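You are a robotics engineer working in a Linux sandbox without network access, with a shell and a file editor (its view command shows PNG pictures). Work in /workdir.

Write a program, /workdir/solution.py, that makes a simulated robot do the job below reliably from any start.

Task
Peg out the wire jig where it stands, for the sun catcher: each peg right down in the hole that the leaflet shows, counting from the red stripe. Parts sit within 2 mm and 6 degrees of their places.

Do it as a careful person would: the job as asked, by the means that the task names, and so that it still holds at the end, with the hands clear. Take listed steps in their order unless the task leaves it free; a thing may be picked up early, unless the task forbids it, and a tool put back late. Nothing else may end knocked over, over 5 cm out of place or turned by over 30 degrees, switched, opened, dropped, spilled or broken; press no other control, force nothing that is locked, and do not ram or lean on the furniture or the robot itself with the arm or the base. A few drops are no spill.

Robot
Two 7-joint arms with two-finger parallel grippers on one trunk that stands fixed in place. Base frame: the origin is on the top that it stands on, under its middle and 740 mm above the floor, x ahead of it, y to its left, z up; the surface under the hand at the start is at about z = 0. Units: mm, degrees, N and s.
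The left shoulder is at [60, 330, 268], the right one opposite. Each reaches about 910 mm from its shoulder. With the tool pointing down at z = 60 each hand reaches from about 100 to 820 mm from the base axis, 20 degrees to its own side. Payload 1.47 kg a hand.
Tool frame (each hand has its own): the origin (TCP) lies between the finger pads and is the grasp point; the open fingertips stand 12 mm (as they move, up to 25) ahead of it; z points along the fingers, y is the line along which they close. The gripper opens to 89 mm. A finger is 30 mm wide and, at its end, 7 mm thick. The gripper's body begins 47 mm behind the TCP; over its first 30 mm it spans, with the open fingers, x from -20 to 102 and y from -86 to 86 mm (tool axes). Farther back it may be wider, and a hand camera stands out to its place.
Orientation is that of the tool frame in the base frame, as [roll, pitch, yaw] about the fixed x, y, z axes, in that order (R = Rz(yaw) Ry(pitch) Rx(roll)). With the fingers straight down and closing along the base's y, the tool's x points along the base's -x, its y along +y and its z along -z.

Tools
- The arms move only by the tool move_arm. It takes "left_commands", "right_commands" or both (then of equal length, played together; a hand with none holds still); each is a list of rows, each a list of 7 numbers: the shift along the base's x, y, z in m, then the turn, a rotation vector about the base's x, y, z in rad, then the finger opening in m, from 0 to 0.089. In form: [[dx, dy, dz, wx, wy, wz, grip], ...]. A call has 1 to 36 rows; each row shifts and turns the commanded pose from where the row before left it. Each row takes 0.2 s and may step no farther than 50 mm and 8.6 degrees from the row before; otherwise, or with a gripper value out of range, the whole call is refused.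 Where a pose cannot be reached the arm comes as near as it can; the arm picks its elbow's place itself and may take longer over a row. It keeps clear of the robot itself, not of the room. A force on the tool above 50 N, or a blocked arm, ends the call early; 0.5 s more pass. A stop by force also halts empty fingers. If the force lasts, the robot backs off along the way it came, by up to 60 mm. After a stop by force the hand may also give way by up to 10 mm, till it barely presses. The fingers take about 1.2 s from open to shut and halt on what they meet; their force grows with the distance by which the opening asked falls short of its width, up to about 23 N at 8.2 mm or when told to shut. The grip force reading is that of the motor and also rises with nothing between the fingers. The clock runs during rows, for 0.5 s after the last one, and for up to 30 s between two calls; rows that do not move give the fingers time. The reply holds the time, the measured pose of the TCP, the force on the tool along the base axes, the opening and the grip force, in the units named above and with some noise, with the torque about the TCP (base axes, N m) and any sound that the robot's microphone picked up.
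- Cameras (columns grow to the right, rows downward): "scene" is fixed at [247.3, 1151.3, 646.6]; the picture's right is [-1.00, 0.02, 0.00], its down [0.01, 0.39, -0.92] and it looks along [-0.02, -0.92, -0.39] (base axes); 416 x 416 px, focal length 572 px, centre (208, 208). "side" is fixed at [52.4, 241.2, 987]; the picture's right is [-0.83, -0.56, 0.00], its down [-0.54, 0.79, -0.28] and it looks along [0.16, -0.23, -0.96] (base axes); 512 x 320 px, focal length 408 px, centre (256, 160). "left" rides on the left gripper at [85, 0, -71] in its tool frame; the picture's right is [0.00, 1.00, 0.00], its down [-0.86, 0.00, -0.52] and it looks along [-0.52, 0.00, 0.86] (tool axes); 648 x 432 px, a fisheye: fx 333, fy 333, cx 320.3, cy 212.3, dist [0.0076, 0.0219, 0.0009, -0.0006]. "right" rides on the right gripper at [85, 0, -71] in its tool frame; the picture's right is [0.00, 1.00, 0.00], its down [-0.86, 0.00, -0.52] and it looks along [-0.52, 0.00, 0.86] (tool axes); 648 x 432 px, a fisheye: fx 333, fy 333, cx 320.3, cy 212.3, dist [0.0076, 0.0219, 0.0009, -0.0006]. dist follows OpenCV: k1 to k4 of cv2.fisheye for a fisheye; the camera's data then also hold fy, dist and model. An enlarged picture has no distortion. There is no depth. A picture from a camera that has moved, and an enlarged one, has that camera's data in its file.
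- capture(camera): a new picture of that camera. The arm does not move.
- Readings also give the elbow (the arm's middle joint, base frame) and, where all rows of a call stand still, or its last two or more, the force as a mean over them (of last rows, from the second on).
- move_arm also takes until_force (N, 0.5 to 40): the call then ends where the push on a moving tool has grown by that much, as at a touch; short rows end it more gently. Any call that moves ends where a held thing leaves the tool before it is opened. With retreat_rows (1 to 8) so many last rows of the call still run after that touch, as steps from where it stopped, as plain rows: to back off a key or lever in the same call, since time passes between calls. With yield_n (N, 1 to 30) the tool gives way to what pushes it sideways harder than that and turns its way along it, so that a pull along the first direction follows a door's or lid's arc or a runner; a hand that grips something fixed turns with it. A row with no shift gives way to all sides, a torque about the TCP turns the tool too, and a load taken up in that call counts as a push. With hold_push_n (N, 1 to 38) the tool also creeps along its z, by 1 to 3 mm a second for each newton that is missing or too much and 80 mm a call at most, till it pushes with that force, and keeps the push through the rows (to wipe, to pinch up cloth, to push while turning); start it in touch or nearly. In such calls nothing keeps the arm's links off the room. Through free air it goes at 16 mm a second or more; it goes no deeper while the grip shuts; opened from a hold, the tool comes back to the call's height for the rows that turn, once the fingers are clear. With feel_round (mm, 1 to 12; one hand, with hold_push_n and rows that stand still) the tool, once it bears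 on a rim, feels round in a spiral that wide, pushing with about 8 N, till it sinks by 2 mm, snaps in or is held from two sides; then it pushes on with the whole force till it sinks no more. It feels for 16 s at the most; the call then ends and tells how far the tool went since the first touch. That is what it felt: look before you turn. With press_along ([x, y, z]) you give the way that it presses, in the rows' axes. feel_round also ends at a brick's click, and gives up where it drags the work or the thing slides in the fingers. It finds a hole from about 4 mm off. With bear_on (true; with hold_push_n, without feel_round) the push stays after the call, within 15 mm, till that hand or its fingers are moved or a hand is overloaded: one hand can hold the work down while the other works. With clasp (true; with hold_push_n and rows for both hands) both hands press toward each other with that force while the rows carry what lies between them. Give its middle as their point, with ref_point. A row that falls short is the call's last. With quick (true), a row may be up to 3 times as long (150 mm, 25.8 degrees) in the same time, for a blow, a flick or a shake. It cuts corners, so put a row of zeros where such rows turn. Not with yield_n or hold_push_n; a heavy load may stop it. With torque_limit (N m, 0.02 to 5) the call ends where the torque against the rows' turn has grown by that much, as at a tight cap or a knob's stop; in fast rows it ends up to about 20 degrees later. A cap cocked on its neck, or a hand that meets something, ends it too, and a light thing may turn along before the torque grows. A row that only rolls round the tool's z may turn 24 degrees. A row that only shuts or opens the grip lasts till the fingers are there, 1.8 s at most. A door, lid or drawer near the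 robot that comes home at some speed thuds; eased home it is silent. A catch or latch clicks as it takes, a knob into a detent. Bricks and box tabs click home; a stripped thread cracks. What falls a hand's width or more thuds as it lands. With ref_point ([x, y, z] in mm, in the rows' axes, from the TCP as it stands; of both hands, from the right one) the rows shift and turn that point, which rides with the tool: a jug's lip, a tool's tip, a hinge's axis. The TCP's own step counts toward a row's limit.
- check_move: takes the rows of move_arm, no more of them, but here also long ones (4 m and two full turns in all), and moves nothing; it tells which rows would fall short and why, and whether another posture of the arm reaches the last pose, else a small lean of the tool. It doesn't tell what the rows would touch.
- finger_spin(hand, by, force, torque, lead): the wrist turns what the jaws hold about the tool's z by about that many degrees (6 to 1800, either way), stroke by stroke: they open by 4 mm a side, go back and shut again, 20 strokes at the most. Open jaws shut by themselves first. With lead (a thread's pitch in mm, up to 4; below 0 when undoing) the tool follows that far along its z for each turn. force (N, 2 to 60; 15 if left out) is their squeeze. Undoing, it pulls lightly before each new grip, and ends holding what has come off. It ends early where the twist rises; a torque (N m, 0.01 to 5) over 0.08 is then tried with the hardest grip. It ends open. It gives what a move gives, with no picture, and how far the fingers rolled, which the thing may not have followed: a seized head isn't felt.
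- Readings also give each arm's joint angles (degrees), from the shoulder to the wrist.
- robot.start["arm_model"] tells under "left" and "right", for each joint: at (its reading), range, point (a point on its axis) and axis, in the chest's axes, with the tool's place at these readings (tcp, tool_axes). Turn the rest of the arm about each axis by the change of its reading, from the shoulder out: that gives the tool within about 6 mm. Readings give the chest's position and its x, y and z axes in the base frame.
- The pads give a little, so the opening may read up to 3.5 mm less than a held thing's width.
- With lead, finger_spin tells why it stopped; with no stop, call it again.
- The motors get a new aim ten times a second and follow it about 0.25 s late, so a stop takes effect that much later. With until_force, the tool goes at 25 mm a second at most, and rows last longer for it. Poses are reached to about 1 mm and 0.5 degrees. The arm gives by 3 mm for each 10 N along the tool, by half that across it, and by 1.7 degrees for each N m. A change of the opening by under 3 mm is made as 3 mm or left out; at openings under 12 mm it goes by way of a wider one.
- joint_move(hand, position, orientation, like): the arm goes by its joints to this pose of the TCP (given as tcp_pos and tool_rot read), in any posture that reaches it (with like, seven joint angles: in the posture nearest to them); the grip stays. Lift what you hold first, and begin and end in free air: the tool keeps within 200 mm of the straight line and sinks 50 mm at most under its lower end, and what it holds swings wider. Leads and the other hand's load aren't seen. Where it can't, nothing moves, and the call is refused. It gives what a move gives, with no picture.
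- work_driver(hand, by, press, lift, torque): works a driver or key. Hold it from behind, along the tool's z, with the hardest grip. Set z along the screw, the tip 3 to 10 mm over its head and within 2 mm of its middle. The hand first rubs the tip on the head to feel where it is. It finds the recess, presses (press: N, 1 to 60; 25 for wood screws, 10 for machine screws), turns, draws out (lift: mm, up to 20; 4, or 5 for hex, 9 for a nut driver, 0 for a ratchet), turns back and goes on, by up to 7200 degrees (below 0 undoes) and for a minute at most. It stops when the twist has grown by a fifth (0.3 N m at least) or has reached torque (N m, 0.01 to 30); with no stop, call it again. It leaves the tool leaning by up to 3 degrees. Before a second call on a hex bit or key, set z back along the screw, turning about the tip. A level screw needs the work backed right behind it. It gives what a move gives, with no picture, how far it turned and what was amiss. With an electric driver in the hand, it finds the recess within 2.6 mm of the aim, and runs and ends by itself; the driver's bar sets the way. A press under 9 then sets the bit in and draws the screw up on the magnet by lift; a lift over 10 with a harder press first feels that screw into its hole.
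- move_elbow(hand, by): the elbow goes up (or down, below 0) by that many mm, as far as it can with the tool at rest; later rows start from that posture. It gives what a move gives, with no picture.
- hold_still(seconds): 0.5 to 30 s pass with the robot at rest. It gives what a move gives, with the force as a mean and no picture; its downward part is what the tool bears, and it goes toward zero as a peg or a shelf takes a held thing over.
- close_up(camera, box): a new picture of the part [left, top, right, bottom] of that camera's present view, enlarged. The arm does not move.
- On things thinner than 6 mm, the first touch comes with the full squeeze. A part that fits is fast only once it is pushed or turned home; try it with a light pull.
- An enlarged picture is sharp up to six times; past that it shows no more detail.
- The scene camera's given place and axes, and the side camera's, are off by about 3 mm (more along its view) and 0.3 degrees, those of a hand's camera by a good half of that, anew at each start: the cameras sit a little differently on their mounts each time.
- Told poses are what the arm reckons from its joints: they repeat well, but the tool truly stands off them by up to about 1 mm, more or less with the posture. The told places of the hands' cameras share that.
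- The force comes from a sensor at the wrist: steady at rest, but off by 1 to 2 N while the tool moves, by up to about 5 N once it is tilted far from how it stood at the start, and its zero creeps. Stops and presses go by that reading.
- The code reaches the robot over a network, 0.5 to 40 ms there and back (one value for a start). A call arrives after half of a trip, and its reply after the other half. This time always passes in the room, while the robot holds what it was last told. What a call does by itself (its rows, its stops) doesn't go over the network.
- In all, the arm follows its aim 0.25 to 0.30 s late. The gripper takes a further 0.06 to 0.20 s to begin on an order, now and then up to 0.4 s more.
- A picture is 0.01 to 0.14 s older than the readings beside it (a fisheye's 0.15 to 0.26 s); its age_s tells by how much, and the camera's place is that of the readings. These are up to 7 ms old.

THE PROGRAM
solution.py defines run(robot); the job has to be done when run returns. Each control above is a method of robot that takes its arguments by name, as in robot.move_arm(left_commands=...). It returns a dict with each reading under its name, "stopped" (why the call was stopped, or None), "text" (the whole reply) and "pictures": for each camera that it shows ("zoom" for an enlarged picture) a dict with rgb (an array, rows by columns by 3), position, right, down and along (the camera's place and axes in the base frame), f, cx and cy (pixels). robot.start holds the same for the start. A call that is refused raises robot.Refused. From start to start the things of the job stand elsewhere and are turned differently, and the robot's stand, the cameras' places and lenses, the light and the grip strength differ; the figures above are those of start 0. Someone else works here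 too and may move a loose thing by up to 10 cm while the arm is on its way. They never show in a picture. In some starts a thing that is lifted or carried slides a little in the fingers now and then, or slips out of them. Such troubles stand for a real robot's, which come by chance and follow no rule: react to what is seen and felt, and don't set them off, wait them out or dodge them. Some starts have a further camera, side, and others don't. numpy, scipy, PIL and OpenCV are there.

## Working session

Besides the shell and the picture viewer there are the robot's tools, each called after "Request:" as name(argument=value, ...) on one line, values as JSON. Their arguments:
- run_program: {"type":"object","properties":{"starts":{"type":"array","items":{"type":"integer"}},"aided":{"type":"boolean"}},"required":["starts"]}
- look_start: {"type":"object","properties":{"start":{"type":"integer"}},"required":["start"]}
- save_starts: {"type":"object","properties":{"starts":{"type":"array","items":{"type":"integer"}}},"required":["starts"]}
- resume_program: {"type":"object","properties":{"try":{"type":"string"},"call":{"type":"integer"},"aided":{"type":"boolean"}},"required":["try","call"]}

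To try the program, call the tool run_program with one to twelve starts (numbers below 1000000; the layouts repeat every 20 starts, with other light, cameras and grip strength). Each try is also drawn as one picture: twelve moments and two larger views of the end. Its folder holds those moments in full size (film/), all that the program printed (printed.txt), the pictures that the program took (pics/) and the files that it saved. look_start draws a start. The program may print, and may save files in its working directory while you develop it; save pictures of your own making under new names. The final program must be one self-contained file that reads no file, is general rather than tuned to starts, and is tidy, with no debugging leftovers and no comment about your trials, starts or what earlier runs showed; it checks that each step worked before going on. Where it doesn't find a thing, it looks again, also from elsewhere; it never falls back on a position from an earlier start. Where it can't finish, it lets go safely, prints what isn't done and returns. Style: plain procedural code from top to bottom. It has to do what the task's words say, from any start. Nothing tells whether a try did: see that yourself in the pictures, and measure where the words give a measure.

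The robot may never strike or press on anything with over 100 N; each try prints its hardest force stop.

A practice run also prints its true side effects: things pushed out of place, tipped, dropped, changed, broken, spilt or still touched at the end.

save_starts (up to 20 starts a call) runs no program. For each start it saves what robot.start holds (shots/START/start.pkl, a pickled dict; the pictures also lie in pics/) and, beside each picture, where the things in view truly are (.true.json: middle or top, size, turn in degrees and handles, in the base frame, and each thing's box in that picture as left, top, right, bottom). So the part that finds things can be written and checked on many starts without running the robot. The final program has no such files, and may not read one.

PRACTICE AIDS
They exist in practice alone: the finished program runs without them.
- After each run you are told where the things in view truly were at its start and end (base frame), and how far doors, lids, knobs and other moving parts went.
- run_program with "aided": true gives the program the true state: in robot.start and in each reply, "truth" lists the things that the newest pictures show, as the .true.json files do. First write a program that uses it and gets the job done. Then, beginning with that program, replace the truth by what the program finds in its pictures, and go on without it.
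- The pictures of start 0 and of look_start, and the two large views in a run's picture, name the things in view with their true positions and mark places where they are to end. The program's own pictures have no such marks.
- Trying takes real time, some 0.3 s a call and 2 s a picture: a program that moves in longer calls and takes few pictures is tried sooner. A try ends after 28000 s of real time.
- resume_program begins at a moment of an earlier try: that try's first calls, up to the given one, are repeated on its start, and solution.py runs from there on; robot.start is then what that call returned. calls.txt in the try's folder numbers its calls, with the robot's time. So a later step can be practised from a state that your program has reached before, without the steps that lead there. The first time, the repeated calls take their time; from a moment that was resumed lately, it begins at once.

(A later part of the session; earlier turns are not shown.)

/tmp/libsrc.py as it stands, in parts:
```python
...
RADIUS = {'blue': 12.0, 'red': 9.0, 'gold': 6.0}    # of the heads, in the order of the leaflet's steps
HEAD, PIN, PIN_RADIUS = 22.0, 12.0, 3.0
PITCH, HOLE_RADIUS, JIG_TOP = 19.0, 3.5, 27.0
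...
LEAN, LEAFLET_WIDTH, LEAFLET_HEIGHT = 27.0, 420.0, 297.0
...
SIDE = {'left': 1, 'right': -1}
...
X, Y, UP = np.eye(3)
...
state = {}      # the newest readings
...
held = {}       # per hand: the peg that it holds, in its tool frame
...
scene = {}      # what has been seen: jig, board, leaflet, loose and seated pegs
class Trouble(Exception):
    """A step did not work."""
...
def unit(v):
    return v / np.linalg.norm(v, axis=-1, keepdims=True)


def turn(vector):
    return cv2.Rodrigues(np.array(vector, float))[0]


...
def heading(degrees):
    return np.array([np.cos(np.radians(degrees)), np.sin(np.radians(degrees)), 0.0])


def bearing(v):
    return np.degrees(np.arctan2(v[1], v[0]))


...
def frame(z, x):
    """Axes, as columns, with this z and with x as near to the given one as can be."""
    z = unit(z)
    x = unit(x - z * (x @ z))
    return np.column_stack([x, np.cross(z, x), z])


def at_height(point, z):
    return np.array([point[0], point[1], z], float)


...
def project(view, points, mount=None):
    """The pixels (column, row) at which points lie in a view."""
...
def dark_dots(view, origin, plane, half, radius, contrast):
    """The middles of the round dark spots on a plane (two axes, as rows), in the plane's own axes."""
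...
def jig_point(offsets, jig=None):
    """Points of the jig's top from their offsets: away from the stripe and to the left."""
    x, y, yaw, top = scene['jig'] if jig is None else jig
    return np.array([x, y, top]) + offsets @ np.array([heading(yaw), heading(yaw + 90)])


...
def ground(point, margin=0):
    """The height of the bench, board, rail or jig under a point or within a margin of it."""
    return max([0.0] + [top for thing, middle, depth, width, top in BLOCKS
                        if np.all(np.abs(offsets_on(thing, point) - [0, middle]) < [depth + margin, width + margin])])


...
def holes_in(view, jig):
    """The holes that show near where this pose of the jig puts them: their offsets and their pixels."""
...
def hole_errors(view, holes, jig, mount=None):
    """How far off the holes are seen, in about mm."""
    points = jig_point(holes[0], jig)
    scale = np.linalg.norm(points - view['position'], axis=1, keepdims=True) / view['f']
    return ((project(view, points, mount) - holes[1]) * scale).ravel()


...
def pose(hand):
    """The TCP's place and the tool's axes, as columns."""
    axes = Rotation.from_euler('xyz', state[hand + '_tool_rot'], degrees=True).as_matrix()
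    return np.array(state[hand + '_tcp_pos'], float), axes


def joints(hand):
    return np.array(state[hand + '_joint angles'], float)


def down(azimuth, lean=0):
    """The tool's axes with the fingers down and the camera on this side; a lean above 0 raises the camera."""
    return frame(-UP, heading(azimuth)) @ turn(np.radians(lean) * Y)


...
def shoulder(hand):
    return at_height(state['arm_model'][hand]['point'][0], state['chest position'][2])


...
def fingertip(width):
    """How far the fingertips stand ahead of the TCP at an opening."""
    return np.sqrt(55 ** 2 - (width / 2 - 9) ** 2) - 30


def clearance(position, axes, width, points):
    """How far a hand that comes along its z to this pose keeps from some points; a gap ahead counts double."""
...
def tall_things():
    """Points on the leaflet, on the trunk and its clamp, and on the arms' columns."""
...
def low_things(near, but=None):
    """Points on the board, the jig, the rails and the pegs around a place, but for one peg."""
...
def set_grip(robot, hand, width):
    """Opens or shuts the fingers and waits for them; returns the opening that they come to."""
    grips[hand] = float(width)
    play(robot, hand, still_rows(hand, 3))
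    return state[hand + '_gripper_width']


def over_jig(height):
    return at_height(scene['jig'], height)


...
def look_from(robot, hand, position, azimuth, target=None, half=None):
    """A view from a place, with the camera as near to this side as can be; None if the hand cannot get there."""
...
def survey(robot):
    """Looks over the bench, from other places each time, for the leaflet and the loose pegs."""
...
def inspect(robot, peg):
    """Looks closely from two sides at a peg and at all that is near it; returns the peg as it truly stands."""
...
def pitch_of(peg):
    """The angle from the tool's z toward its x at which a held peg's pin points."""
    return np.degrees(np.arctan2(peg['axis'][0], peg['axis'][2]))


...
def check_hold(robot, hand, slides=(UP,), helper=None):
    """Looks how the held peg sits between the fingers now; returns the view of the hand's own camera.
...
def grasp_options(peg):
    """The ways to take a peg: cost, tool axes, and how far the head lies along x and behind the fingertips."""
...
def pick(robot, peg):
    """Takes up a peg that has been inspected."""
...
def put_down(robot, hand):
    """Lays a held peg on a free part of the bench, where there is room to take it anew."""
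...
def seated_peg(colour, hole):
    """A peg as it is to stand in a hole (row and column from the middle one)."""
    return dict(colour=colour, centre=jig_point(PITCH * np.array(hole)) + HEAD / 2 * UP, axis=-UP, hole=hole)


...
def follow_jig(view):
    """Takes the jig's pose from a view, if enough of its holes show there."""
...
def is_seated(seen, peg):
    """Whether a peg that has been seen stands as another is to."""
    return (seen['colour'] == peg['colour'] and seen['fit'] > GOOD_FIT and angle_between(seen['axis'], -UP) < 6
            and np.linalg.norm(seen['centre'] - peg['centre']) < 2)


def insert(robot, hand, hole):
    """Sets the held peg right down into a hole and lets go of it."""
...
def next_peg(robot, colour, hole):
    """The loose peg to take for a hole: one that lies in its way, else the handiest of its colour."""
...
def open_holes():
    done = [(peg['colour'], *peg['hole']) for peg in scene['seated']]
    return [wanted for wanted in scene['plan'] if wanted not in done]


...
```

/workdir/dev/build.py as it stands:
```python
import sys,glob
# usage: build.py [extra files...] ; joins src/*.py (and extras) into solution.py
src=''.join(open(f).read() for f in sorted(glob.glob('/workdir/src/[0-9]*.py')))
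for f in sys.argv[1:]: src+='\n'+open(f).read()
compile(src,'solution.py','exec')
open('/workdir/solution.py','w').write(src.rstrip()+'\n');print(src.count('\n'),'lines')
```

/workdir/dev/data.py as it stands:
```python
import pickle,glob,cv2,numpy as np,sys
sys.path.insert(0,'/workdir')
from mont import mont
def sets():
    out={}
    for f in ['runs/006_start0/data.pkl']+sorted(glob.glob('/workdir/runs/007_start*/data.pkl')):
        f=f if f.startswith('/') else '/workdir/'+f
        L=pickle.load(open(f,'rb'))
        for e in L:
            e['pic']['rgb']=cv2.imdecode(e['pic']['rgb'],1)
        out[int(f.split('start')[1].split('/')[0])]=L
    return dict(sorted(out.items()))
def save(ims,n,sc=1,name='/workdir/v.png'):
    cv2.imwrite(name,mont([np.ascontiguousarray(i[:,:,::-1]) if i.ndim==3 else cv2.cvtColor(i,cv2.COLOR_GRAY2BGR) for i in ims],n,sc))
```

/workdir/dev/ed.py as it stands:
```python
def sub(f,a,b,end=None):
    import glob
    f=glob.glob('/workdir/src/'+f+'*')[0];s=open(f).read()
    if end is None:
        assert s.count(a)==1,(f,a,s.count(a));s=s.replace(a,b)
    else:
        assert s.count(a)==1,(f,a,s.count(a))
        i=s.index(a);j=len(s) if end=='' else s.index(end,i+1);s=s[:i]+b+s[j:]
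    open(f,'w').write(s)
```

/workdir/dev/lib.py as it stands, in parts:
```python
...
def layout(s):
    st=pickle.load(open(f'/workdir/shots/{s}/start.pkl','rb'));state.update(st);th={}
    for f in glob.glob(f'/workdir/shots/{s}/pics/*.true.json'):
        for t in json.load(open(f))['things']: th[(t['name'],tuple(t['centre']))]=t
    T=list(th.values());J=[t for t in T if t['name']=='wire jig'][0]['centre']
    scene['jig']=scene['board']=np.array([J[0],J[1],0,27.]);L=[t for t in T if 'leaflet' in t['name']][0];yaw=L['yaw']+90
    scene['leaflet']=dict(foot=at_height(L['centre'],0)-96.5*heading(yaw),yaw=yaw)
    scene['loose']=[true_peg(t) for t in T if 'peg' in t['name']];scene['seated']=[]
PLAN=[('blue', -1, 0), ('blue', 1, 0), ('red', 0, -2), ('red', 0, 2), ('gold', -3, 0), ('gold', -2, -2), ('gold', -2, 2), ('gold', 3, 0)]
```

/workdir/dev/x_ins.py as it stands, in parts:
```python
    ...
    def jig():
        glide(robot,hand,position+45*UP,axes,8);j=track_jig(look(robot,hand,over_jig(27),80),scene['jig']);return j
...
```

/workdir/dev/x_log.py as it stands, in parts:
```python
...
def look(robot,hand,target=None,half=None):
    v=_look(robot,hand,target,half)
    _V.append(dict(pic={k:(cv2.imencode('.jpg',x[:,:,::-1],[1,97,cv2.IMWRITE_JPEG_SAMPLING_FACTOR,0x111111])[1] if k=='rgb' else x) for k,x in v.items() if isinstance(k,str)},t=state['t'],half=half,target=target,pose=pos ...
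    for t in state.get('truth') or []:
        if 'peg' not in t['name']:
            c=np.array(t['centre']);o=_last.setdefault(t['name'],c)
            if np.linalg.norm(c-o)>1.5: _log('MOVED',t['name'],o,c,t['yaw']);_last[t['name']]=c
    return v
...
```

View /tmp/a.png

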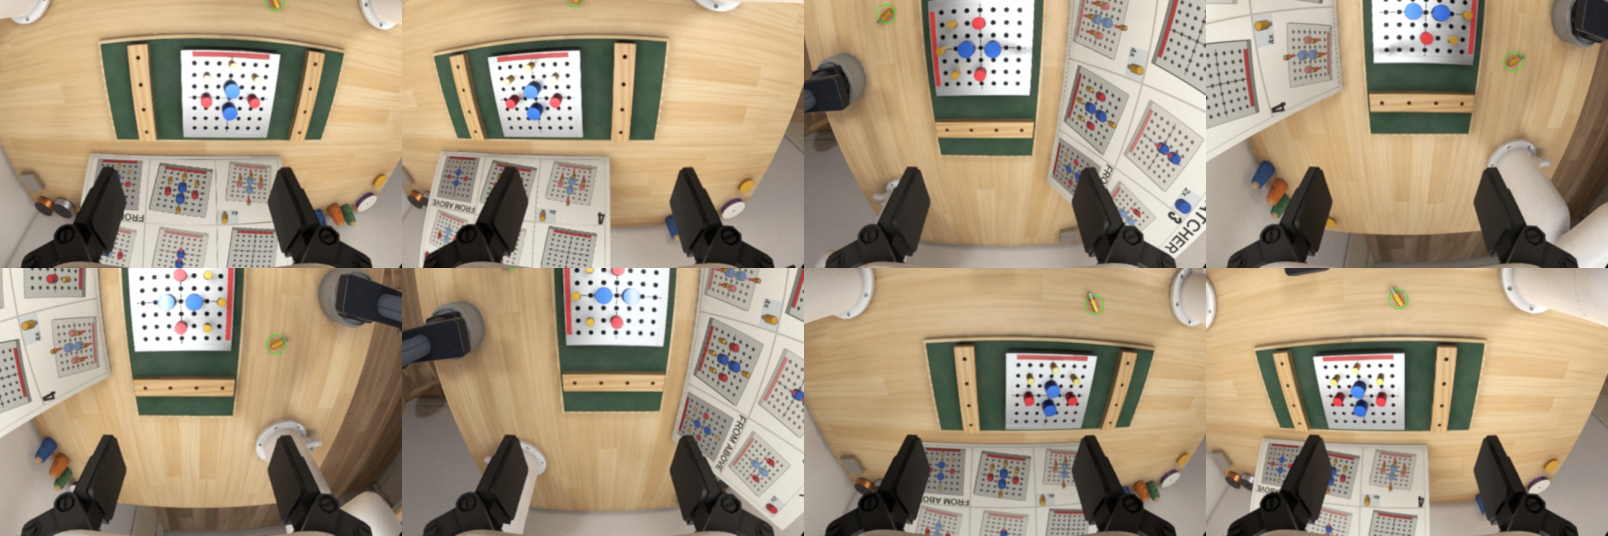

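```bash
cd /workdir && cat > /tmp/e3.py <<'EOF'
import sys; sys.path.insert(0,'/workdir/dev')
from ed import sub
sub('20','def holes_in(','''def holes_in(view, jig):
    """The holes that show near where this pose of the jig puts them: their offsets and their pixels.

    There are none if a row of holes shows beyond the last one, for the pose is then off by a whole row.
    """
    origin, plane = jig_point(np.zeros(2), jig), np.array([heading(jig[2]), heading(jig[2] + 90)])
    dots = dark_dots(view, origin, plane, (92, 92), HOLE_RADIUS, 0.25)
    offsets = np.rint(dots / PITCH) * PITCH
    near, inside = np.linalg.norm(dots - offsets, axis=1) < 6, np.abs(offsets).max(axis=1) < 3.5 * PITCH
    near &= inside & (np.sum(near & ~inside) < 3)
    return offsets[near], project(view, origin + dots[near] @ plane)


''','def hole_errors(')
sub('70','''    return (abs(ahead) < 300 and abs(left) < 430 and (behind < 0 or abs(beside) > LEAFLET_WIDTH / 2)
''','''    return (point[0] > -60 and ahead < 300 and abs(left) < 470 and (behind < 0 or abs(beside) > LEAFLET_WIDTH / 2)
''')
sub('70','''    shift = 35 * heading(137''','''    middle = over_jig(270) + (35 * heading(137 * scene['surveys']) if scene['surveys'] > 1 else 0)
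    near = max(-50, 170 - middle[0])
    places = [(-60, -80, 180), (-60, 80, 180), (near, -30, 90), (near + 80, -30, 90),
              (near + 80, 30, -90), (near, 30, -90)]
    places.sort(key=lambda place: (SIDE[hand] * (place[2] - bearing(middle - shoulder(hand))) + 180) % 360,
                reverse=joints(hand)[6] > 0)
    views = [look_from(robot, hand, middle + [x, y, 0], azimuth) for x, y, azimuth in places]
''',"    views = [view for view in views if view is not None]\n    leaflet")
sub('70','def in_tool(','''def pad_gap(peg, across):
    """How far apart a peg holds pads that close along this line: by its sides or by its ends."""
    return HEAD + PIN if abs(peg['axis'] @ across) > 0.7 else 2 * RADIUS[peg['colour']]


def in_tool(hand, peg):
    """A peg that a hand's pads have squared up between them, in the tool frame."""
    position, axes = pose(hand)
    axis = peg['axis'] @ axes
    axis = unit(axis * (Y if pad_gap(peg, axes[:, 1]) == HEAD + PIN else X + UP))
    return dict(peg, centre=(peg['centre'] - position) @ axes * (X + UP) - PIN / 2 * axis * Y, axis=axis)


''','def pitch_of(')
sub('70',"abs(state[hand + '_gripper_width'] - 2 * RADIUS[held[hand]['colour']]) < 3.5","abs(state[hand + '_gripper_width'] - pad_gap(held[hand], Y)) < 3.5")
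sub('80','def grasp_options(','''def grasp_options(peg):
    """The ways to take a peg: cost, TCP and tool axes.

    Each is set out by the side on which the camera stands, how far the peg lies along the pads from their middle,
    and how far the fingertips reach past the middle of its head.
    """
    axis = peg['axis']
    if abs(axis[2]) > 0.9:
        sides = range(0, 360, 15 if abs(axis[2]) > 0.99 else 180)
        places = [(abs(along), side, along) for side in sides for along in (0, 7, -7)]
        depths = ((0, 5), (4, 1), (12, -3)) if axis[2] < 0 else ((0, -2),)
    else:
        places = [(0, 0, -17), (2, 0, -15), (4, 0, -13)]        # these leave the head free for the other hand
        places += [(40 + abs(along) / 3, side, along) for side in (0, 180) for along in (0, 7, -7, 12, -12, 16, -16)]
        if abs(axis[2]) < 0.2:                                  # by its ends, where it lies along a wall
            places += [(70 + abs(along), side, along) for side in (90, -90) for along in (0, 6, -6, 12, -12)]
        depths = ((0, min(RADIUS[peg['colour']] - 2, 7)), (3, 3))
    options = []
    for (cost, side, along), (extra, depth), lean in itertools.product(places, depths, (0, -15)):
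        axes = down(bearing(axis) + side, lean)
        offset = [along, PIN / 2 * axis @ -axes[:, 1], fingertip(pad_gap(peg, axes[:, 1])) - depth]
        options.append((cost + extra - lean, peg['centre'] - axes @ offset, axes))
    return options


def plan_grasps(peg):
    """The grasps that keep clear of all else, the best and untried ones first: hand, TCP, axes and opening."""
    low, tall = low_things(peg['centre'], peg), tall_things()
    grasps = []
    for (cost, position, axes), play_each_side in itertools.product(grasp_options(peg), (7, 4)):
        opening = pad_gap(peg, axes[:, 1]) + 2 * play_each_side
        above_bench = position[2] + 25 * axes[2, 2] - 15 * abs(axes[2, 0])
''',"        gap = clearance(position, axes, opening, low)")
sub('80','''    set_grip(robot, hand, max(state[hand + '_gripper_width'], 2 * RADIUS[peg['colour']]) + 7)
''','''    set_grip(robot, hand, max(state[hand + '_gripper_width'], pad_gap(peg, Y)) + 7)
''')
sub('80',"return -20 < pitch_of(peg) < 30 and abs(peg['centre'][0]) < 14","return peg['axis'][2] > 0.5 and -20 < pitch_of(peg) < 30 and abs(peg['centre'][0]) < 14")
sub('80','''    if not (follow_jig(check_hold(robot, hand)) or follow_jig(look(robot, hand))):
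        raise Trouble('the jig is not where it stood')
''','''    if not follow_jig(look(robot, hand)):
        raise Trouble('the jig is not where it stood')
    follow_jig(check_hold(robot, hand))
''')
sub('90','def next_peg(','''def next_peg(robot, colour, hole):
    """The loose peg to take for a hole: any that is on the jig, else the handiest of the hole's colour."""
    if not any(peg['colour'] == colour for peg in scene['loose']):
        survey(robot)
    pegs = [peg for peg in scene['loose'] if ground(peg['centre'], 3) == JIG_TOP]
    if pegs:
        return min(pegs, key=lambda peg: np.linalg.norm(peg['centre'] - seated_peg(colour, hole)['centre']))
    pegs = [peg for peg in scene['loose'] if peg['colour'] == colour]
    if not pegs:
        raise Trouble(f'no loose {colour} peg is in sight')
    return min(pegs, key=lambda peg: abs(np.linalg.norm((peg['centre'] - shoulder(scene['hand']))[:2]) - 430))


def make_room(robot, peg):
    """Lays aside the nearest of the pegs that hem another in."""
    others = [(np.linalg.norm(other['centre'] - peg['centre']), other) for other in scene['loose'] + scene['seated']]
    for distance, other in sorted(others, key=lambda option: option[0]):
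        if 0 < distance < 55 and any(plan_grasps(other)):
            scene['seated'] = [seated for seated in scene['seated'] if seated is not other]
            pick(robot, inspect(robot, other))
            put_down(robot, scene['hand'])
            return
    raise Trouble(f'there is no room to take the {peg["colour"]} peg at {np.round(peg["centre"])}')


def fill_hole(robot, colour, hole):
    """Takes a peg, turns it pin down if need be, and sets it into a hole."""
    for _ in range(14):
        hand = scene['hand']
        if hand not in held:
            peg = inspect(robot, next_peg(robot, colour, hole))
            in_place = [wanted for wanted in open_holes() if is_seated(peg, seated_peg(wanted[0], wanted[1:]))]
            if in_place:
                scene['loose'] = [other for other in scene['loose'] if other is not peg]
                scene['seated'].append(seated_peg(peg['colour'], in_place[0][1:]))
                return
            if any(plan_grasps(peg)):
                pick(robot, peg)
            else:
                make_room(robot, peg)
''',"        elif held[hand]['colour'] == colour and points_down")
EOF
python /tmp/e3.py && python dev/build.py dev/x_log.py && cat > /tmp/t3.py <<'EOF'
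import sys,time; sys.path.insert(0,'/workdir/dev')
from lib import *
# how many randomly dropped pegs can be taken?
rng=np.random.default_rng(0)
for s in (7,5,11):
    layout(s);scene.update(hand='right',tried=[],loose=[])
    scene['seated']=[seated_peg(c,(r,k)) for c,r,k in PLAN[:7]]
    for name,col in itertools.product(('along rail','along jig','along board','on jig'),RADIUS):
        ok=0;n=0;t0=time.time();r=RADIUS[col]
        while n<8:
            sgn=rng.choice([-1,1]);ax=heading(rng.choice([0,180])+rng.normal(0,3));x=rng.uniform(-60,60)
            if name=='along rail': c=at_height(jig_point(np.array([x,sgn*(130-r-.3)])),11+r)
            if name=='along jig': c=at_height(jig_point(np.array([x,sgn*(77+r+.3)])),11+r)
            if name=='along board': c=at_height(jig_point(np.array([sgn*(100+r+.3),2*x])),r);ax=turn(np.pi/2*UP)@ax
            if name=='on jig':
                c=at_height(jig_point(rng.uniform(-68,68,2)),27+r);ax=heading(rng.uniform(0,360))
                pts=[(c+t*ax,r if t<=11 else 3) for t in np.arange(-11,24,2)]
                if any(np.linalg.norm((p-q['centre'])[:2])<rr+RADIUS[q['colour']] for p,rr in pts for q in scene['seated']): continue
            peg=dict(colour=col,centre=c,axis=ax);n+=1
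            ok+=any(plan_grasps(peg))
        print(s,name,col,ok,'of',n,'%.1fs'%((time.time()-t0)/n))
EOF
timeout 500 python /tmp/t3.py
```

```text
1491 lines
7 along rail blue 8 of 8 0.1s
7 along rail red 8 of 8 0.1s
7 along rail gold 4 of 8 0.1s
7 along jig blue 8 of 8 0.1s
7 along jig red 8 of 8 0.1s
7 along jig gold 4 of 8 0.1s
7 along board blue 8 of 8 0.1s
7 along board red 8 of 8 0.1s
7 along board gold 2 of 8 0.1s
7 on jig blue 8 of 8 0.1s
7 on jig red 6 of 8 0.1s
7 on jig gold 6 of 8 0.1s
5 along rail blue 8 of 8 0.1s
5 along rail red 8 of 8 0.1s
5 along rail gold 5 of 8 0.1s
5 along jig blue 8 of 8 0.1s
5 along jig red 8 of 8 0.1s
5 along jig gold 5 of 8 0.1s
5 along board blue 3 of 8 0.1s
5 along board red 0 of 8 0.1s
5 along board gold 0 of 8 0.1s
5 on jig blue 7 of 8 0.1s
5 on jig red 8 of 8 0.1s
5 on jig gold 7 of 8 0.1s
11 along rail blue 8 of 8 0.1s
11 along rail red 8 of 8 0.1s
11 along rail gold 2 of 8 0.1s
11 along jig blue 8 of 8 0.1s
11 along jig red 8 of 8 0.1s
11 along jig gold 8 of 8 0.1s
11 along board blue 8 of 8 0.1s
11 along board red 8 of 8 0.1s
11 along board gold 3 of 8 0.1s
11 on jig blue 7 of 8 0.1s
11 on jig red 7 of 8 0.1s
11 on jig gold 6 of 8 0.1s
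```

```bash
cd /workdir && sed -i 's/for along in (0, 6, -6, 12, -12)\]/for along in (0, 9, -9, 13, -13)]/' src/80_handle.py && python dev/build.py dev/x_log.py && timeout 500 python /tmp/t3.py | grep gold
```

```text
1491 lines
7 along rail gold 8 of 8 0.1s
7 along jig gold 6 of 8 0.1s
7 along board gold 3 of 8 0.1s
7 on jig gold 6 of 8 0.1s
5 along rail gold 7 of 8 0.1s
5 along jig gold 6 of 8 0.1s
5 along board gold 1 of 8 0.1s
5 on jig gold 7 of 8 0.1s
11 along rail gold 8 of 8 0.1s
11 along jig gold 8 of 8 0.1s
11 along board gold 7 of 8 0.1s
11 on jig gold 6 of 8 0.1s
```

Request:
run_program(starts=[21,22,26,29,31,33,34,35,36,37,38,39], aided=true)

```text
start 21: the program ran to its end; ended at 84 s after 68 calls; force stops 0; side effects: none; picture: runs/016_start21/film.png
truly, at the start (base frame, mm): large blue peg middle [296.0, 135.0, 28.0], turned -105.0 degrees; large blue peg middle [179.0, -175.0, 28.0], turned 37.0 degrees; medium red peg middle [194.0, 118.0, 28.0], turned -25.0 degrees; medium red peg middle [340.0, -182.0, 17.0], turned 74.0 degrees; small gold peg middle [151.0, 135.0, 28.0], turned 41.0 degrees; small gold peg middle [252.0, 80.0, 30.0], turned -90.0 degrees; small gold peg middle [116.0, -152.0, 17.0], turned -176.0 degrees; small gold peg middle [267.0, -168.0, 28.0], turned -177.0 degrees; jig leaflet middle [468.0, -13.0, 133.0], turned -89.0 degrees; wire jig middle [230.0, -65.0, 19.0], turned -90.0 degrees; orange thread cone middle [590.0, 313.0, 38.0], turned 90.0 degrees; blue thread cone middle [607.0, 255.0, 38.0], turned 90.0 degrees; green project board middle [230.0, -65.0, 13.0], turned -90.0 degrees; green thread cone middle [605.0, 370.0, 38.0], turned 90.0 degrees; beeswax cake middle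 [485.0, 460.0, 7.0], turned 90.0 degrees; ribbon reel middle [580.0, 455.0, 11.0], turned 90.0 degrees
truly, at the end (base frame, mm): large blue peg middle [296.0, 135.0, 28.0], turned -105.0 degrees; large blue peg middle [179.0, -175.0, 28.0], turned 37.0 degrees; medium red peg middle [194.0, 118.0, 28.0], turned -25.0 degrees; medium red peg middle [340.0, -182.0, 17.0], turned 74.0 degrees; small gold peg middle [151.0, 135.0, 28.0], turned 41.0 degrees; small gold peg middle [252.0, 80.0, 30.0], turned -90.0 degrees; small gold peg middle [116.0, -152.0, 17.0], turned -176.0 degrees; small gold peg middle [267.0, -168.0, 28.0], turned -177.0 degrees; brass wire reel middle [595.0, -445.0, 15.0], turned 90.0 degrees; beeswax cake middle [485.0, 460.0, 7.0], turned 90.0 degrees; ribbon reel middle [580.0, 455.0, 11.0], turned 90.0 degrees; silver wire reel middle [580.0, -530.0, 15.0], turned 90.0 degrees; green thread cone middle [605.0, 370.0, 38.0], turned 90.0 degrees; steel bench block middle [480.0, -610.0, 10.0], turned 98.0 degrees; orange thread cone middle [590.0, 313.0, 38.0], turned 90.0 degrees; copper wire reel middle [590.0, -615.0, 15.0], turned 90.0 degrees
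Stopping: the right camera does not see the jig's holes.
Not done: no peg has been set.

start 22: the program ran to its end; ended at 96 s after 68 calls; force stops 0; side effects: none; picture: runs/016_start22/film.png
truly, at the start (base frame, mm): large blue peg middle [405.0, 202.0, 28.0], turned -170.0 degrees; large blue peg middle [310.0, -22.0, 28.0], turned 113.0 degrees; medium red peg middle [281.0, 300.0, 28.0], turned -36.0 degrees; medium red peg middle [445.0, -3.0, 17.0], turned -13.0 degrees; small gold peg middle [237.0, 277.0, 28.0], turned -168.0 degrees; small gold peg middle [352.0, 230.0, 30.0], turned -90.0 degrees; small gold peg middle [263.0, -60.0, 30.0], turned -90.0 degrees; small gold peg middle [353.0, -60.0, 30.0], turned -90.0 degrees; wire jig middle [330.0, 85.0, 19.0], turned -90.0 degrees; jig leaflet middle [591.0, 35.0, 133.0], turned -90.0 degrees; green project board middle [330.0, 85.0, 13.0], turned -90.0 degrees; beeswax cake middle [585.0, 610.0, 7.0], turned 90.0 degrees
truly, at the end (base frame, mm): large blue peg middle [405.0, 202.0, 28.0], turned -170.0 degrees; large blue peg middle [310.0, -22.0, 28.0], turned 113.0 degrees; medium red peg middle [281.0, 300.0, 28.0], turned -36.0 degrees; medium red peg middle [445.0, -3.0, 17.0], turned -13.0 degrees; small gold peg middle [237.0, 277.0, 28.0], turned -168.0 degrees; small gold peg middle [352.0, 230.0, 30.0], turned -90.0 degrees; small gold peg middle [263.0, -60.0, 30.0], turned -90.0 degrees; small gold peg middle [353.0, -60.0, 30.0], turned -90.0 degrees; steel bench block middle [580.0, -460.0, 10.0], turned 98.0 degrees; beeswax cake middle [585.0, 610.0, 7.0], turned 90.0 degrees; silver wire reel middle [680.0, -380.0, 15.0], turned 90.0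 degrees; copper wire reel middle [690.0, -465.0, 15.0], turned 90.0 degrees; brass wire reel middle [695.0, -295.0, 15.0], turned 90.0 degrees; orange thread cone middle [690.0, 463.0, 38.0], turned 90.0 degrees; green thread cone middle [705.0, 520.0, 38.0], turned 90.0 degrees; ribbon reel middle [680.0, 605.0, 11.0], turned 90.0 degrees
Stopping: the right camera does not see the jig's holes.
Not done: no peg has been set.

start 26: the program ran to its end; ended at 457 s after 386 calls; force stops 0; side effects: none; picture: runs/016_start26/film.png
truly, at the start (base frame, mm): large blue peg middle [386.0, 144.0, 17.0], turned -167.0 degrees; large blue peg middle [228.0, -73.0, 28.0], turned -15.0 degrees; medium red peg middle [257.0, 180.0, 30.0], turned -90.0 degrees; medium red peg middle [368.0, -150.0, 28.0], turned 144.0 degrees; small gold peg middle [182.0, 234.0, 28.0], turned 159.0 degrees; small gold peg middle [307.0, 152.0, 28.0], turned 171.0 degrees; small gold peg middle [212.0, -110.0, 30.0], turned -90.0 degrees; small gold peg middle [306.0, -81.0, 28.0], turned -96.0 degrees; jig leaflet middle [529.0, 10.0, 133.0], turned -92.0 degrees; wire jig middle [280.0, 35.0, 19.0], turned -90.0 degrees; green project board middle [280.0, 35.0, 13.0], turned -90.0 degrees; orange thread cone middle [640.0, 413.0, 38.0], turned 90.0 degrees; blue thread cone middle [657.0, 355.0, 38.0], turned 90.0 degrees
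truly, at the end (base frame, mm): large blue peg middle [299.0, 35.0, 32.0], turned 102.0 degrees; large blue peg middle [261.0, 35.0, 32.0], turned 0.0 degrees; medium red peg middle [280.0, 73.0, 32.0], turned -15.0 degrees; medium red peg middle [280.0, -3.0, 32.0], turned 159.0 degrees; small gold peg middle [337.0, 35.0, 32.0], turned 70.0 degrees; small gold peg middle [242.0, 73.0, 32.0], turned 157.0 degrees; small gold peg middle [223.0, 35.0, 32.0], turned -45.0 degrees; small gold peg middle [242.0, -3.0, 32.0], turned -141.0 degrees; steel bench block middle [530.0, -510.0, 10.0], turned 98.0 degrees; silver wire reel middle [630.0, -430.0, 15.0], turned 90.0 degrees; brass wire reel middle [645.0, -345.0, 15.0], turned 90.0 degrees; green thread cone middle [655.0, 470.0, 38.0], turned 90.0 degrees; copper wire reel middle [640.0, -515.0, 15.0], turned 90.0 degrees; orange thread cone middle [640.0, 413.0, 38.0], turned 90.0 degrees; blue thread cone middle [657.0, 355.0, 38.0], turned 90.0 degrees; jig leaflet middle [529.0, 10.0, 133.0], turned -92.0 degrees
Done: every peg stands in its hole.

start 29: the program ran to its end; ended at 452 s after 385 calls; force stops 0; side effects: none; picture: runs/016_start29/film.png
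truly, at the start (base frame, mm): large blue peg middle [428.0, 150.0, 28.0], turned 137.0 degrees; large blue peg middle [309.0, -76.0, 28.0], turned -70.0 degrees; medium red peg middle [307.0, 180.0, 30.0], turned -90.0 degrees; medium red peg middle [418.0, -68.0, 28.0], turned -23.0 degrees; small gold peg middle [220.0, 179.0, 17.0], turned 18.0 degrees; small gold peg middle [352.0, 180.0, 30.0], turned -90.0 degrees; small gold peg middle [260.0, -130.0, 30.0], turned 75.0 degrees; small gold peg middle [348.0, -133.0, 28.0], turned -75.0 degrees; jig leaflet middle [588.0, -32.0, 133.0], turned -82.0 degrees; wire jig middle [330.0, 35.0, 19.0], turned -90.0 degrees; orange thread cone middle [690.0, 413.0, 38.0], turned 90.0 degrees; green project board middle [330.0, 35.0, 13.0], turned -90.0 degrees; beeswax cake middle [585.0, 560.0, 7.0], turned 90.0 degrees; blue thread cone middle [707.0, 355.0, 38.0], turned 90.0 degrees; green thread cone middle [705.0, 470.0, 38.0], turned 90.0 degrees; ribbon reel middle [680.0, 555.0, 11.0], turned 90.0 degrees
truly, at the end (base frame, mm): large blue peg middle [311.0, 35.0, 32.0], turned 107.0 degrees; large blue peg middle [349.0, 35.0, 32.0], turned -115.0 degrees; medium red peg middle [330.0, 73.0, 32.0], turned -15.0 degrees; medium red peg middle [330.0, -3.0, 32.0], turned -53.0 degrees; small gold peg middle [388.0, 35.0, 32.0], turned 18.0 degrees; small gold peg middle [292.0, -3.0, 32.0], turned 179.0 degrees; small gold peg middle [273.0, 35.0, 32.0], turned 106.0 degrees; small gold peg middle [292.0, 73.0, 32.0], turned -30.0 degrees; steel bench block middle [580.0, -510.0, 10.0], turned 98.0 degrees; beeswax cake middle [585.0, 560.0, 7.0], turned 90.0 degrees; silver wire reel middle [680.0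, -430.0, 15.0], turned 90.0 degrees; brass wire reel middle [695.0, -345.0, 15.0], turned 90.0 degrees; ribbon reel middle [680.0, 555.0, 11.0], turned 90.0 degrees; copper wire reel middle [690.0, -515.0, 15.0], turned 90.0 degrees; green thread cone middle [705.0, 470.0, 38.0], turned 90.0 degrees; orange thread cone middle [690.0, 413.0, 38.0], turned 90.0 degrees
Done: every peg stands in its hole.

start 31: the program ran to its end; ended at 527 s after 451 calls; force stops 0; side effects: none; picture: runs/016_start31/film.png
truly, at the start (base frame, mm): large blue peg middle [495.0, 92.0, 17.0], turned 146.0 degrees; large blue peg middle [308.0, -260.0, 30.0], turned -90.0 degrees; medium red peg middle [283.0, -9.0, 28.0], turned 1.0 degrees; medium red peg middle [398.0, -260.0, 30.0], turned -90.0 degrees; small gold peg middle [262.0, 30.0, 30.0], turned -90.0 degrees; small gold peg middle [338.0, -10.0, 17.0], turned -179.0 degrees; small gold peg middle [263.0, -260.0, 30.0], turned -90.0 degrees; small gold peg middle [352.0, -232.0, 28.0], turned 170.0 degrees; jig leaflet middle [591.0, -175.0, 133.0], turned -97.0 degrees; wire jig middle [330.0, -115.0, 19.0], turned -90.0 degrees; green project board middle [330.0, -115.0, 13.0], turned -90.0 degrees; blue thread cone middle [707.0, 205.0, 38.0], turned 90.0 degrees; orange thread cone middle [690.0, 263.0, 38.0], turned 90.0 degrees; green thread cone middle [705.0, 320.0, 38.0], turned 90.0 degrees; beeswax cake middle [585.0, 410.0, 7.0], turned 90.0 degrees; brass wire reel middle [695.0, -495.0, 15.0], turned 90.0 degrees
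truly, at the end (base frame, mm): large blue peg middle [311.0, -115.0, 32.0], turned 48.0 degrees; large blue peg middle [350.0, -115.0, 32.0], turned -60.0 degrees; medium red peg middle [331.0, -153.0, 32.0], turned 1.0 degrees; medium red peg middle [331.0, -77.0, 32.0], turned -134.0 degrees; small gold peg middle [293.0, -153.0, 32.0], turned -136.0 degrees; small gold peg middle [274.0, -115.0, 32.0], turned -78.0 degrees; small gold peg middle [293.0, -77.0, 32.0], turned -42.0 degrees; small gold peg middle [388.0, -115.0, 32.0], turned 110.0 degrees; jig leaflet middle [591.0, -175.0, 133.0], turned -97.0 degrees; beeswax cake middle [585.0, 410.0, 7.0], turned 90.0 degrees; brass wire reel middle [695.0, -495.0, 15.0], turned 90.0 degrees; ribbon reel middle [680.0, 405.0, 11.0], turned 90.0 degrees; silver wire reel middle [680.0, -580.0, 15.0], turned 90.0 degrees; wire jig middle [330.0, -115.0, 19.0], turned -90.0 degrees; steel bench block middle [580.0, -660.0, 10.0], turned 98.0 degrees; green project board middle [330.0, -115.0, 13.0], turned -90.0 degrees
Done: every peg stands in its hole.

start 33: the program ran to its end; ended at 573 s after 481 calls; force stops 0; side effects: none; picture: runs/016_start33/film.png
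truly, at the start (base frame, mm): large blue peg middle [314.0, 201.0, 28.0], turned -55.0 degrees; large blue peg middle [207.0, -160.0, 30.0], turned -90.0 degrees; medium red peg middle [188.0, 89.0, 28.0], turned 38.0 degrees; medium red peg middle [339.0, -166.0, 17.0], turned 106.0 degrees; small gold peg middle [147.0, 178.0, 28.0], turned 83.0 degrees; small gold peg middle [270.0, 86.0, 28.0], turned -79.0 degrees; small gold peg middle [131.0, -136.0, 28.0], turned -30.0 degrees; small gold peg middle [235.0, -125.0, 28.0], turned 98.0 degrees; jig leaflet middle [488.0, -65.0, 133.0], turned -86.0 degrees; wire jig middle [230.0, -15.0, 19.0], turned -90.0 degrees; green project board middle [230.0, -15.0, 13.0], turned -90.0 degrees; orange thread cone middle [590.0, 363.0, 38.0], turned 90.0 degrees; blue thread cone middle [607.0, 305.0, 38.0], turned 90.0 degrees; green thread cone middle [605.0, 420.0, 38.0], turned 90.0 degrees; beeswax cake middle [485.0, 510.0, 7.0], turned 90.0 degrees
truly, at the end (base frame, mm): large blue peg middle [249.0, -15.0, 32.0], turned -116.0 degrees; large blue peg middle [211.0, -15.0, 32.0], turned -74.0 degrees; medium red peg middle [230.0, 23.0, 32.0], turned 39.0 degrees; medium red peg middle [230.0, -53.0, 32.0], turned -164.0 degrees; small gold peg middle [287.0, -15.0, 32.0], turned 106.0 degrees; small gold peg middle [192.0, 23.0, 32.0], turned 162.0 degrees; small gold peg middle [173.0, -15.0, 32.0], turned 15.0 degrees; small gold peg middle [192.0, -53.0, 32.0], turned 68.0 degrees; brass wire reel middle [595.0, -395.0, 15.0], turned 90.0 degrees; beeswax cake middle [485.0, 510.0, 7.0], turned 90.0 degrees; silver wire reel middle [580.0, -480.0, 15.0], turned 90.0 degrees; ribbon reel middle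 [580.0, 505.0, 11.0], turned 90.0 degrees; green thread cone middle [605.0, 420.0, 38.0], turned 90.0 degrees; steel bench block middle [480.0, -560.0, 10.0], turned 98.0 degrees; orange thread cone middle [590.0, 363.0, 38.0], turned 90.0 degrees; copper wire reel middle [590.0, -565.0, 15.0], turned 90.0 degrees
Taking stock: the left hand did not get to [ 235. -124.  110.] (stopped in row 3 (left hand): the held thing left the tool; the commanded pose is now the measured one).
Taking stock: the right hand did not get to [146. 178. 110.] (stopped in row 1 (right hand): the held thing left the tool; the commanded pose is now the measured one).
Done: every peg stands in its hole.

start 34: the program ran to its end; ended at 490 s after 392 calls; force stops 0; side effects: none; picture: runs/016_start34/film.png
truly, at the start (base frame, mm): large blue peg middle [436.0, 227.0, 17.0], turned 117.0 degrees; large blue peg middle [308.0, -60.0, 30.0], turned -90.0 degrees; medium red peg middle [289.0, 309.0, 17.0], turned -163.0 degrees; medium red peg middle [444.0, -53.0, 17.0], turned -17.0 degrees; small gold peg middle [238.0, 285.0, 28.0], turned -116.0 degrees; small gold peg middle [392.0, 192.0, 28.0], turned 89.0 degrees; small gold peg middle [243.0, -80.0, 30.0], turned 167.0 degrees; small gold peg middle [331.0, -22.0, 28.0], turned -142.0 degrees; jig leaflet middle [578.0, 54.0, 133.0], turned -86.0 degrees; wire jig middle [330.0, 85.0, 19.0], turned -90.0 degrees; green project board middle [330.0, 85.0, 13.0], turned -90.0 degrees
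truly, at the end (base frame, mm): large blue peg middle [349.0, 85.0, 32.0], turned 103.0 degrees; large blue peg middle [311.0, 85.0, 32.0], turned -75.0 degrees; medium red peg middle [330.0, 123.0, 32.0], turned 107.0 degrees; medium red peg middle [330.0, 48.0, 32.0], turned 73.0 degrees; small gold peg middle [387.0, 85.0, 32.0], turned -176.0 degrees; small gold peg middle [292.0, 123.0, 32.0], turned 148.0 degrees; small gold peg middle [292.0, 47.0, 32.0], turned 124.0 degrees; small gold peg middle [273.0, 85.0, 32.0], turned -142.0 degrees; steel bench block middle [580.0, -460.0, 10.0], turned 98.0 degrees; silver wire reel middle [680.0, -380.0, 15.0], turned 90.0 degrees; copper wire reel middle [690.0, -465.0, 15.0], turned 90.0 degrees; brass wire reel middle [695.0, -295.0, 15.0], turned 90.0 degrees; orange thread cone middle [690.0, 463.0, 38.0], turned 90.0 degrees; green thread cone middle [705.0, 520.0, 38.0], turned 90.0 degrees; blue thread cone middle [707.0, 405.0, 38.0], turned 90.0 degrees
Done: every peg stands in its hole.

start 35: the program ran to its end; ended at 451 s after 382 calls; force stops 0; side effects: none; picture: runs/016_start35/film.png
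truly, at the start (base frame, mm): large blue peg middle [412.0, 230.0, 28.0], turned 23.0 degrees; large blue peg middle [308.0, -110.0, 30.0], turned -90.0 degrees; medium red peg middle [294.0, 150.0, 28.0], turned 88.0 degrees; medium red peg middle [379.0, -145.0, 28.0], turned -80.0 degrees; small gold peg middle [217.0, 237.0, 17.0], turned 18.0 degrees; small gold peg middle [339.0, 149.0, 28.0], turned 93.0 degrees; small gold peg middle [216.0, -107.0, 17.0], turned -169.0 degrees; small gold peg middle [353.0, -110.0, 30.0], turned -90.0 degrees; jig leaflet middle [561.0, 47.0, 133.0], turned -92.0 degrees; wire jig middle [330.0, 35.0, 19.0], turned -90.0 degrees; orange thread cone middle [690.0, 413.0, 38.0], turned 90.0 degrees; green project board middle [330.0, 35.0, 13.0], turned -90.0 degrees; blue thread cone middle [707.0, 355.0, 38.0], turned 90.0 degrees; beeswax cake middle [585.0, 560.0, 7.0], turned 90.0 degrees; green thread cone middle [705.0, 470.0, 38.0], turned 90.0 degrees; ribbon reel middle [680.0, 555.0, 11.0], turned 90.0 degrees
truly, at the end (base frame, mm): large blue peg middle [311.0, 35.0, 32.0], turned -8.0 degrees; large blue peg middle [349.0, 35.0, 32.0], turned -120.0 degrees; medium red peg middle [330.0, -3.0, 32.0], turned 58.0 degrees; medium red peg middle [330.0, 73.0, 32.0], turned 10.0 degrees; small gold peg middle [387.0, 35.0, 32.0], turned 3.0 degrees; small gold peg middle [292.0, -3.0, 32.0], turned 18.0 degrees; small gold peg middle [273.0, 35.0, 32.0], turned -169.0 degrees; small gold peg middle [292.0, 73.0, 32.0], turned -45.0 degrees; steel bench block middle [580.0, -510.0, 10.0], turned 98.0 degrees; silver wire reel middle [680.0, -430.0, 15.0], turned 90.0 degrees; brass wire reel middle [695.0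, -345.0, 15.0], turned 90.0 degrees; copper wire reel middle [690.0, -515.0, 15.0], turned 90.0 degrees; orange thread cone middle [690.0, 413.0, 38.0], turned 90.0 degrees; blue thread cone middle [707.0, 355.0, 38.0], turned 90.0 degrees
Done: every peg stands in its hole.

start 36: the program ran to its end; ended at 87 s after 67 calls; force stops 0; side effects: none; picture: runs/016_start36/film.png
truly, at the start (base frame, mm): large blue peg middle [349.0, 198.0, 28.0], turned -123.0 degrees; large blue peg middle [258.0, -160.0, 30.0], turned -90.0 degrees; medium red peg middle [257.0, 104.0, 28.0], turned -134.0 degrees; medium red peg middle [348.0, -160.0, 30.0], turned -90.0 degrees; small gold peg middle [166.0, 197.0, 17.0], turned -110.0 degrees; small gold peg middle [292.0, 194.0, 28.0], turned -60.0 degrees; small gold peg middle [213.0, -160.0, 30.0], turned -90.0 degrees; small gold peg middle [303.0, -160.0, 30.0], turned -90.0 degrees; jig leaflet middle [528.0, 18.0, 133.0], turned -97.0 degrees; wire jig middle [280.0, -15.0, 19.0], turned -90.0 degrees; green project board middle [280.0, -15.0, 13.0], turned -90.0 degrees; orange thread cone middle [640.0, 363.0, 38.0], turned 90.0 degrees; blue thread cone middle [657.0, 305.0, 38.0], turned 90.0 degrees; beeswax cake middle [535.0, 510.0, 7.0], turned 90.0 degrees; green thread cone middle [655.0, 420.0, 38.0], turned 90.0 degrees
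truly, at the end (base frame, mm): large blue peg middle [349.0, 198.0, 28.0], turned -123.0 degrees; large blue peg middle [258.0, -160.0, 30.0], turned -90.0 degrees; medium red peg middle [257.0, 104.0, 28.0], turned -134.0 degrees; medium red peg middle [348.0, -160.0, 30.0], turned -90.0 degrees; small gold peg middle [166.0, 197.0, 17.0], turned -110.0 degrees; small gold peg middle [292.0, 194.0, 28.0], turned -60.0 degrees; small gold peg middle [213.0, -160.0, 30.0], turned -90.0 degrees; small gold peg middle [303.0, -160.0, 30.0], turned -90.0 degrees; beeswax cake middle [535.0, 510.0, 7.0], turned 90.0 degrees; brass wire reel middle [645.0, -395.0, 15.0], turned 90.0 degrees; silver wire reel middle [630.0, -480.0, 15.0], turned 90.0 degrees; steel bench block middle [530.0, -560.0, 10.0], turned 98.0 degrees; ribbon reel middle [630.0, 505.0, 11.0], turned 90.0 degrees; green thread cone middle [655.0, 420.0, 38.0], turned 90.0 degrees; orange thread cone middle [640.0, 363.0, 38.0], turned 90.0 degrees; copper wire reel middle [640.0, -565.0, 15.0], turned 90.0 degrees
Stopping: the right camera does not see the jig's holes.
Not done: no peg has been set.

start 37: the program ran to its end; ended at 500 s after 415 calls; force stops 0; side effects: none; picture: runs/016_start37/film.png
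truly, at the start (base frame, mm): large blue peg middle [336.0, 184.0, 17.0], turned 89.0 degrees; large blue peg middle [208.0, -160.0, 30.0], turned -90.0 degrees; medium red peg middle [187.0, 161.0, 28.0], turned -146.0 degrees; medium red peg middle [306.0, -205.0, 28.0], turned 44.0 degrees; small gold peg middle [125.0, 157.0, 17.0], turned 136.0 degrees; small gold peg middle [247.0, 97.0, 28.0], turned 113.0 degrees; small gold peg middle [118.0, -175.0, 17.0], turned -67.0 degrees; small gold peg middle [253.0, -160.0, 30.0], turned -90.0 degrees; jig leaflet middle [491.0, 28.0, 133.0], turned -86.0 degrees; wire jig middle [230.0, -15.0, 19.0], turned -90.0 degrees; green project board middle [230.0, -15.0, 13.0], turned -90.0 degrees; teal project board middle [480.0, 190.0, 692.0], turned -90.0 degrees; blue thread cone middle [607.0, 305.0, 38.0], turned 90.0 degrees; orange thread cone middle [590.0, 363.0, 38.0], turned 90.0 degrees; green thread cone middle [605.0, 420.0, 38.0], turned 90.0 degrees; beeswax cake middle [485.0, 510.0, 7.0], turned 90.0 degrees
truly, at the end (base frame, mm): large blue peg middle [249.0, -15.0, 32.0], turned -1.0 degrees; large blue peg middle [211.0, -15.0, 32.0], turned -75.0 degrees; medium red peg middle [230.0, 23.0, 32.0], turned 123.0 degrees; medium red peg middle [230.0, -53.0, 32.0], turned 59.0 degrees; small gold peg middle [193.0, -53.0, 32.0], turned -149.0 degrees; small gold peg middle [173.0, -15.0, 32.0], turned 98.0 degrees; small gold peg middle [288.0, -15.0, 32.0], turned -51.0 degrees; small gold peg middle [192.0, 23.0, 32.0], turned -16.0 degrees; brass wire reel middle [595.0, -395.0, 15.0], turned 90.0 degrees; silver wire reel middle [580.0, -480.0, 15.0], turned 90.0 degrees; ribbon reel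 middle [580.0, 505.0, 11.0], turned 90.0 degrees; green thread cone middle [605.0, 420.0, 38.0], turned 90.0 degrees; steel bench block middle [480.0, -560.0, 10.0], turned 98.0 degrees; copper wire reel middle [590.0, -565.0, 15.0], turned 90.0 degrees; jig leaflet middle [491.0, 28.0, 133.0], turned -86.0 degrees
Done: every peg stands in its hole.

start 38: the program ran to its end; ended at 625 s after 533 calls; force stops 0; side effects: none; picture: runs/016_start38/film.png
truly, at the start (base frame, mm): large blue peg middle [398.0, 82.0, 28.0], turned 68.0 degrees; large blue peg middle [308.0, -260.0, 30.0], turned -90.0 degrees; medium red peg middle [300.0, 101.0, 28.0], turned 118.0 degrees; medium red peg middle [398.0, -260.0, 30.0], turned -90.0 degrees; small gold peg middle [255.0, 53.0, 28.0], turned 6.0 degrees; small gold peg middle [353.0, 50.0, 30.0], turned 151.0 degrees; small gold peg middle [221.0, -242.0, 17.0], turned 103.0 degrees; small gold peg middle [353.0, -260.0, 30.0], turned -90.0 degrees; jig leaflet middle [593.0, -132.0, 133.0], turned -88.0 degrees; wire jig middle [330.0, -115.0, 19.0], turned -90.0 degrees; green project board middle [330.0, -115.0, 13.0], turned -90.0 degrees; blue thread cone middle [707.0, 205.0, 38.0], turned 90.0 degrees; orange thread cone middle [690.0, 263.0, 38.0], turned 90.0 degrees; green thread cone middle [705.0, 320.0, 38.0], turned 90.0 degrees; beeswax cake middle [585.0, 410.0, 7.0], turned 90.0 degrees; ribbon reel middle [680.0, 405.0, 11.0], turned 90.0 degrees
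truly, at the end (base frame, mm): large blue peg middle [311.0, -115.0, 32.0], turned 43.0 degrees; large blue peg middle [349.0, -115.0, 32.0], turned -120.0 degrees; medium red peg middle [330.0, -153.0, 32.0], turned 103.0 degrees; medium red peg middle [330.0, -77.0, 32.0], turned -45.0 degrees; small gold peg middle [273.0, -115.0, 32.0], turned -23.0 degrees; small gold peg middle [292.0, -77.0, 32.0], turned 164.0 degrees; small gold peg middle [387.0, -115.0, 32.0], turned -48.0 degrees; small gold peg middle [292.0, -153.0, 32.0], turned -75.0 degrees; jig leaflet middle [593.0, -132.0, 133.0], turned -88.0 degrees; beeswax cake middle [585.0, 410.0, 7.0], turned 90.0 degrees; brass wire reel middle [695.0, -495.0, 15.0], turned 90.0 degrees; silver wire reel middle [680.0, -580.0, 15.0], turned 90.0 degrees; wire jig middle [330.0, -115.0, 19.0], turned -90.0 degrees; steel bench block middle [580.0, -660.0, 10.0], turned 98.0 degrees; green project board middle [330.0, -115.0, 13.0], turned -90.0 degrees; copper wire reel middle [690.0, -665.0, 15.0], turned 90.0 degrees
Taking stock: the right hand did not get to [186. -76. 110.] (stopped in row 1 (right hand): the held thing left the tool; the commanded pose is now the measured one).
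Done: every peg stands in its hole.

start 39: the program ran to its end; ended at 473 s after 398 calls; force stops 0; side effects: none; picture: runs/016_start39/film.png
truly, at the start (base frame, mm): large blue peg middle [428.0, 44.0, 28.0], turned 165.0 degrees; large blue peg middle [308.0, -210.0, 30.0], turned -90.0 degrees; medium red peg middle [296.0, 151.0, 28.0], turned -141.0 degrees; medium red peg middle [437.0, -193.0, 17.0], turned 48.0 degrees; small gold peg middle [230.0, 168.0, 17.0], turned 39.0 degrees; small gold peg middle [364.0, 43.0, 28.0], turned 39.0 degrees; small gold peg middle [239.0, -208.0, 30.0], turned -168.0 degrees; small gold peg middle [353.0, -210.0, 30.0], turned -90.0 degrees; jig leaflet middle [592.0, -76.0, 133.0], turned -98.0 degrees; wire jig middle [330.0, -65.0, 19.0], turned -90.0 degrees; green project board middle [330.0, -65.0, 13.0], turned -90.0 degrees; orange thread cone middle [690.0, 313.0, 38.0], turned 90.0 degrees; blue thread cone middle [707.0, 255.0, 38.0], turned 90.0 degrees; beeswax cake middle [585.0, 460.0, 7.0], turned 90.0 degrees; green thread cone middle [705.0, 370.0, 38.0], turned 90.0 degrees; ribbon reel middle [680.0, 455.0, 11.0], turned 90.0 degrees
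truly, at the end (base frame, mm): large blue peg middle [311.0, -66.0, 32.0], turned 151.0 degrees; large blue peg middle [349.0, -65.0, 32.0], turned -120.0 degrees; medium red peg middle [331.0, -103.0, 32.0], turned -170.0 degrees; medium red peg middle [330.0, -28.0, 32.0], turned 93.0 degrees; small gold peg middle [387.0, -65.0, 32.0], turned 23.0 degrees; small gold peg middle [273.0, -66.0, 32.0], turned 83.0 degrees; small gold peg middle [292.0, -103.0, 32.0], turned 148.0 degrees; small gold peg middle [292.0, -28.0, 32.0], turned -75.0 degrees; beeswax cake middle [585.0, 460.0, 7.0], turned 90.0 degrees; brass wire reel middle [695.0, -445.0, 15.0], turned 90.0 degrees; silver wire reel middle [680.0, -530.0, 15.0], turned 90.0 degrees; steel bench block middle [580.0, -610.0, 10.0], turned 98.0 degrees; jig leaflet middle [592.0, -76.0, 133.0], turned -98.0 degrees; copper wire reel middle [690.0, -615.0, 15.0], turned 90.0 degrees; wire jig middle [330.0, -65.0, 19.0], turned -90.0 degrees; green project board middle [330.0, -65.0, 13.0], turned -90.0 degrees
Done: every peg stands in its hole.
```

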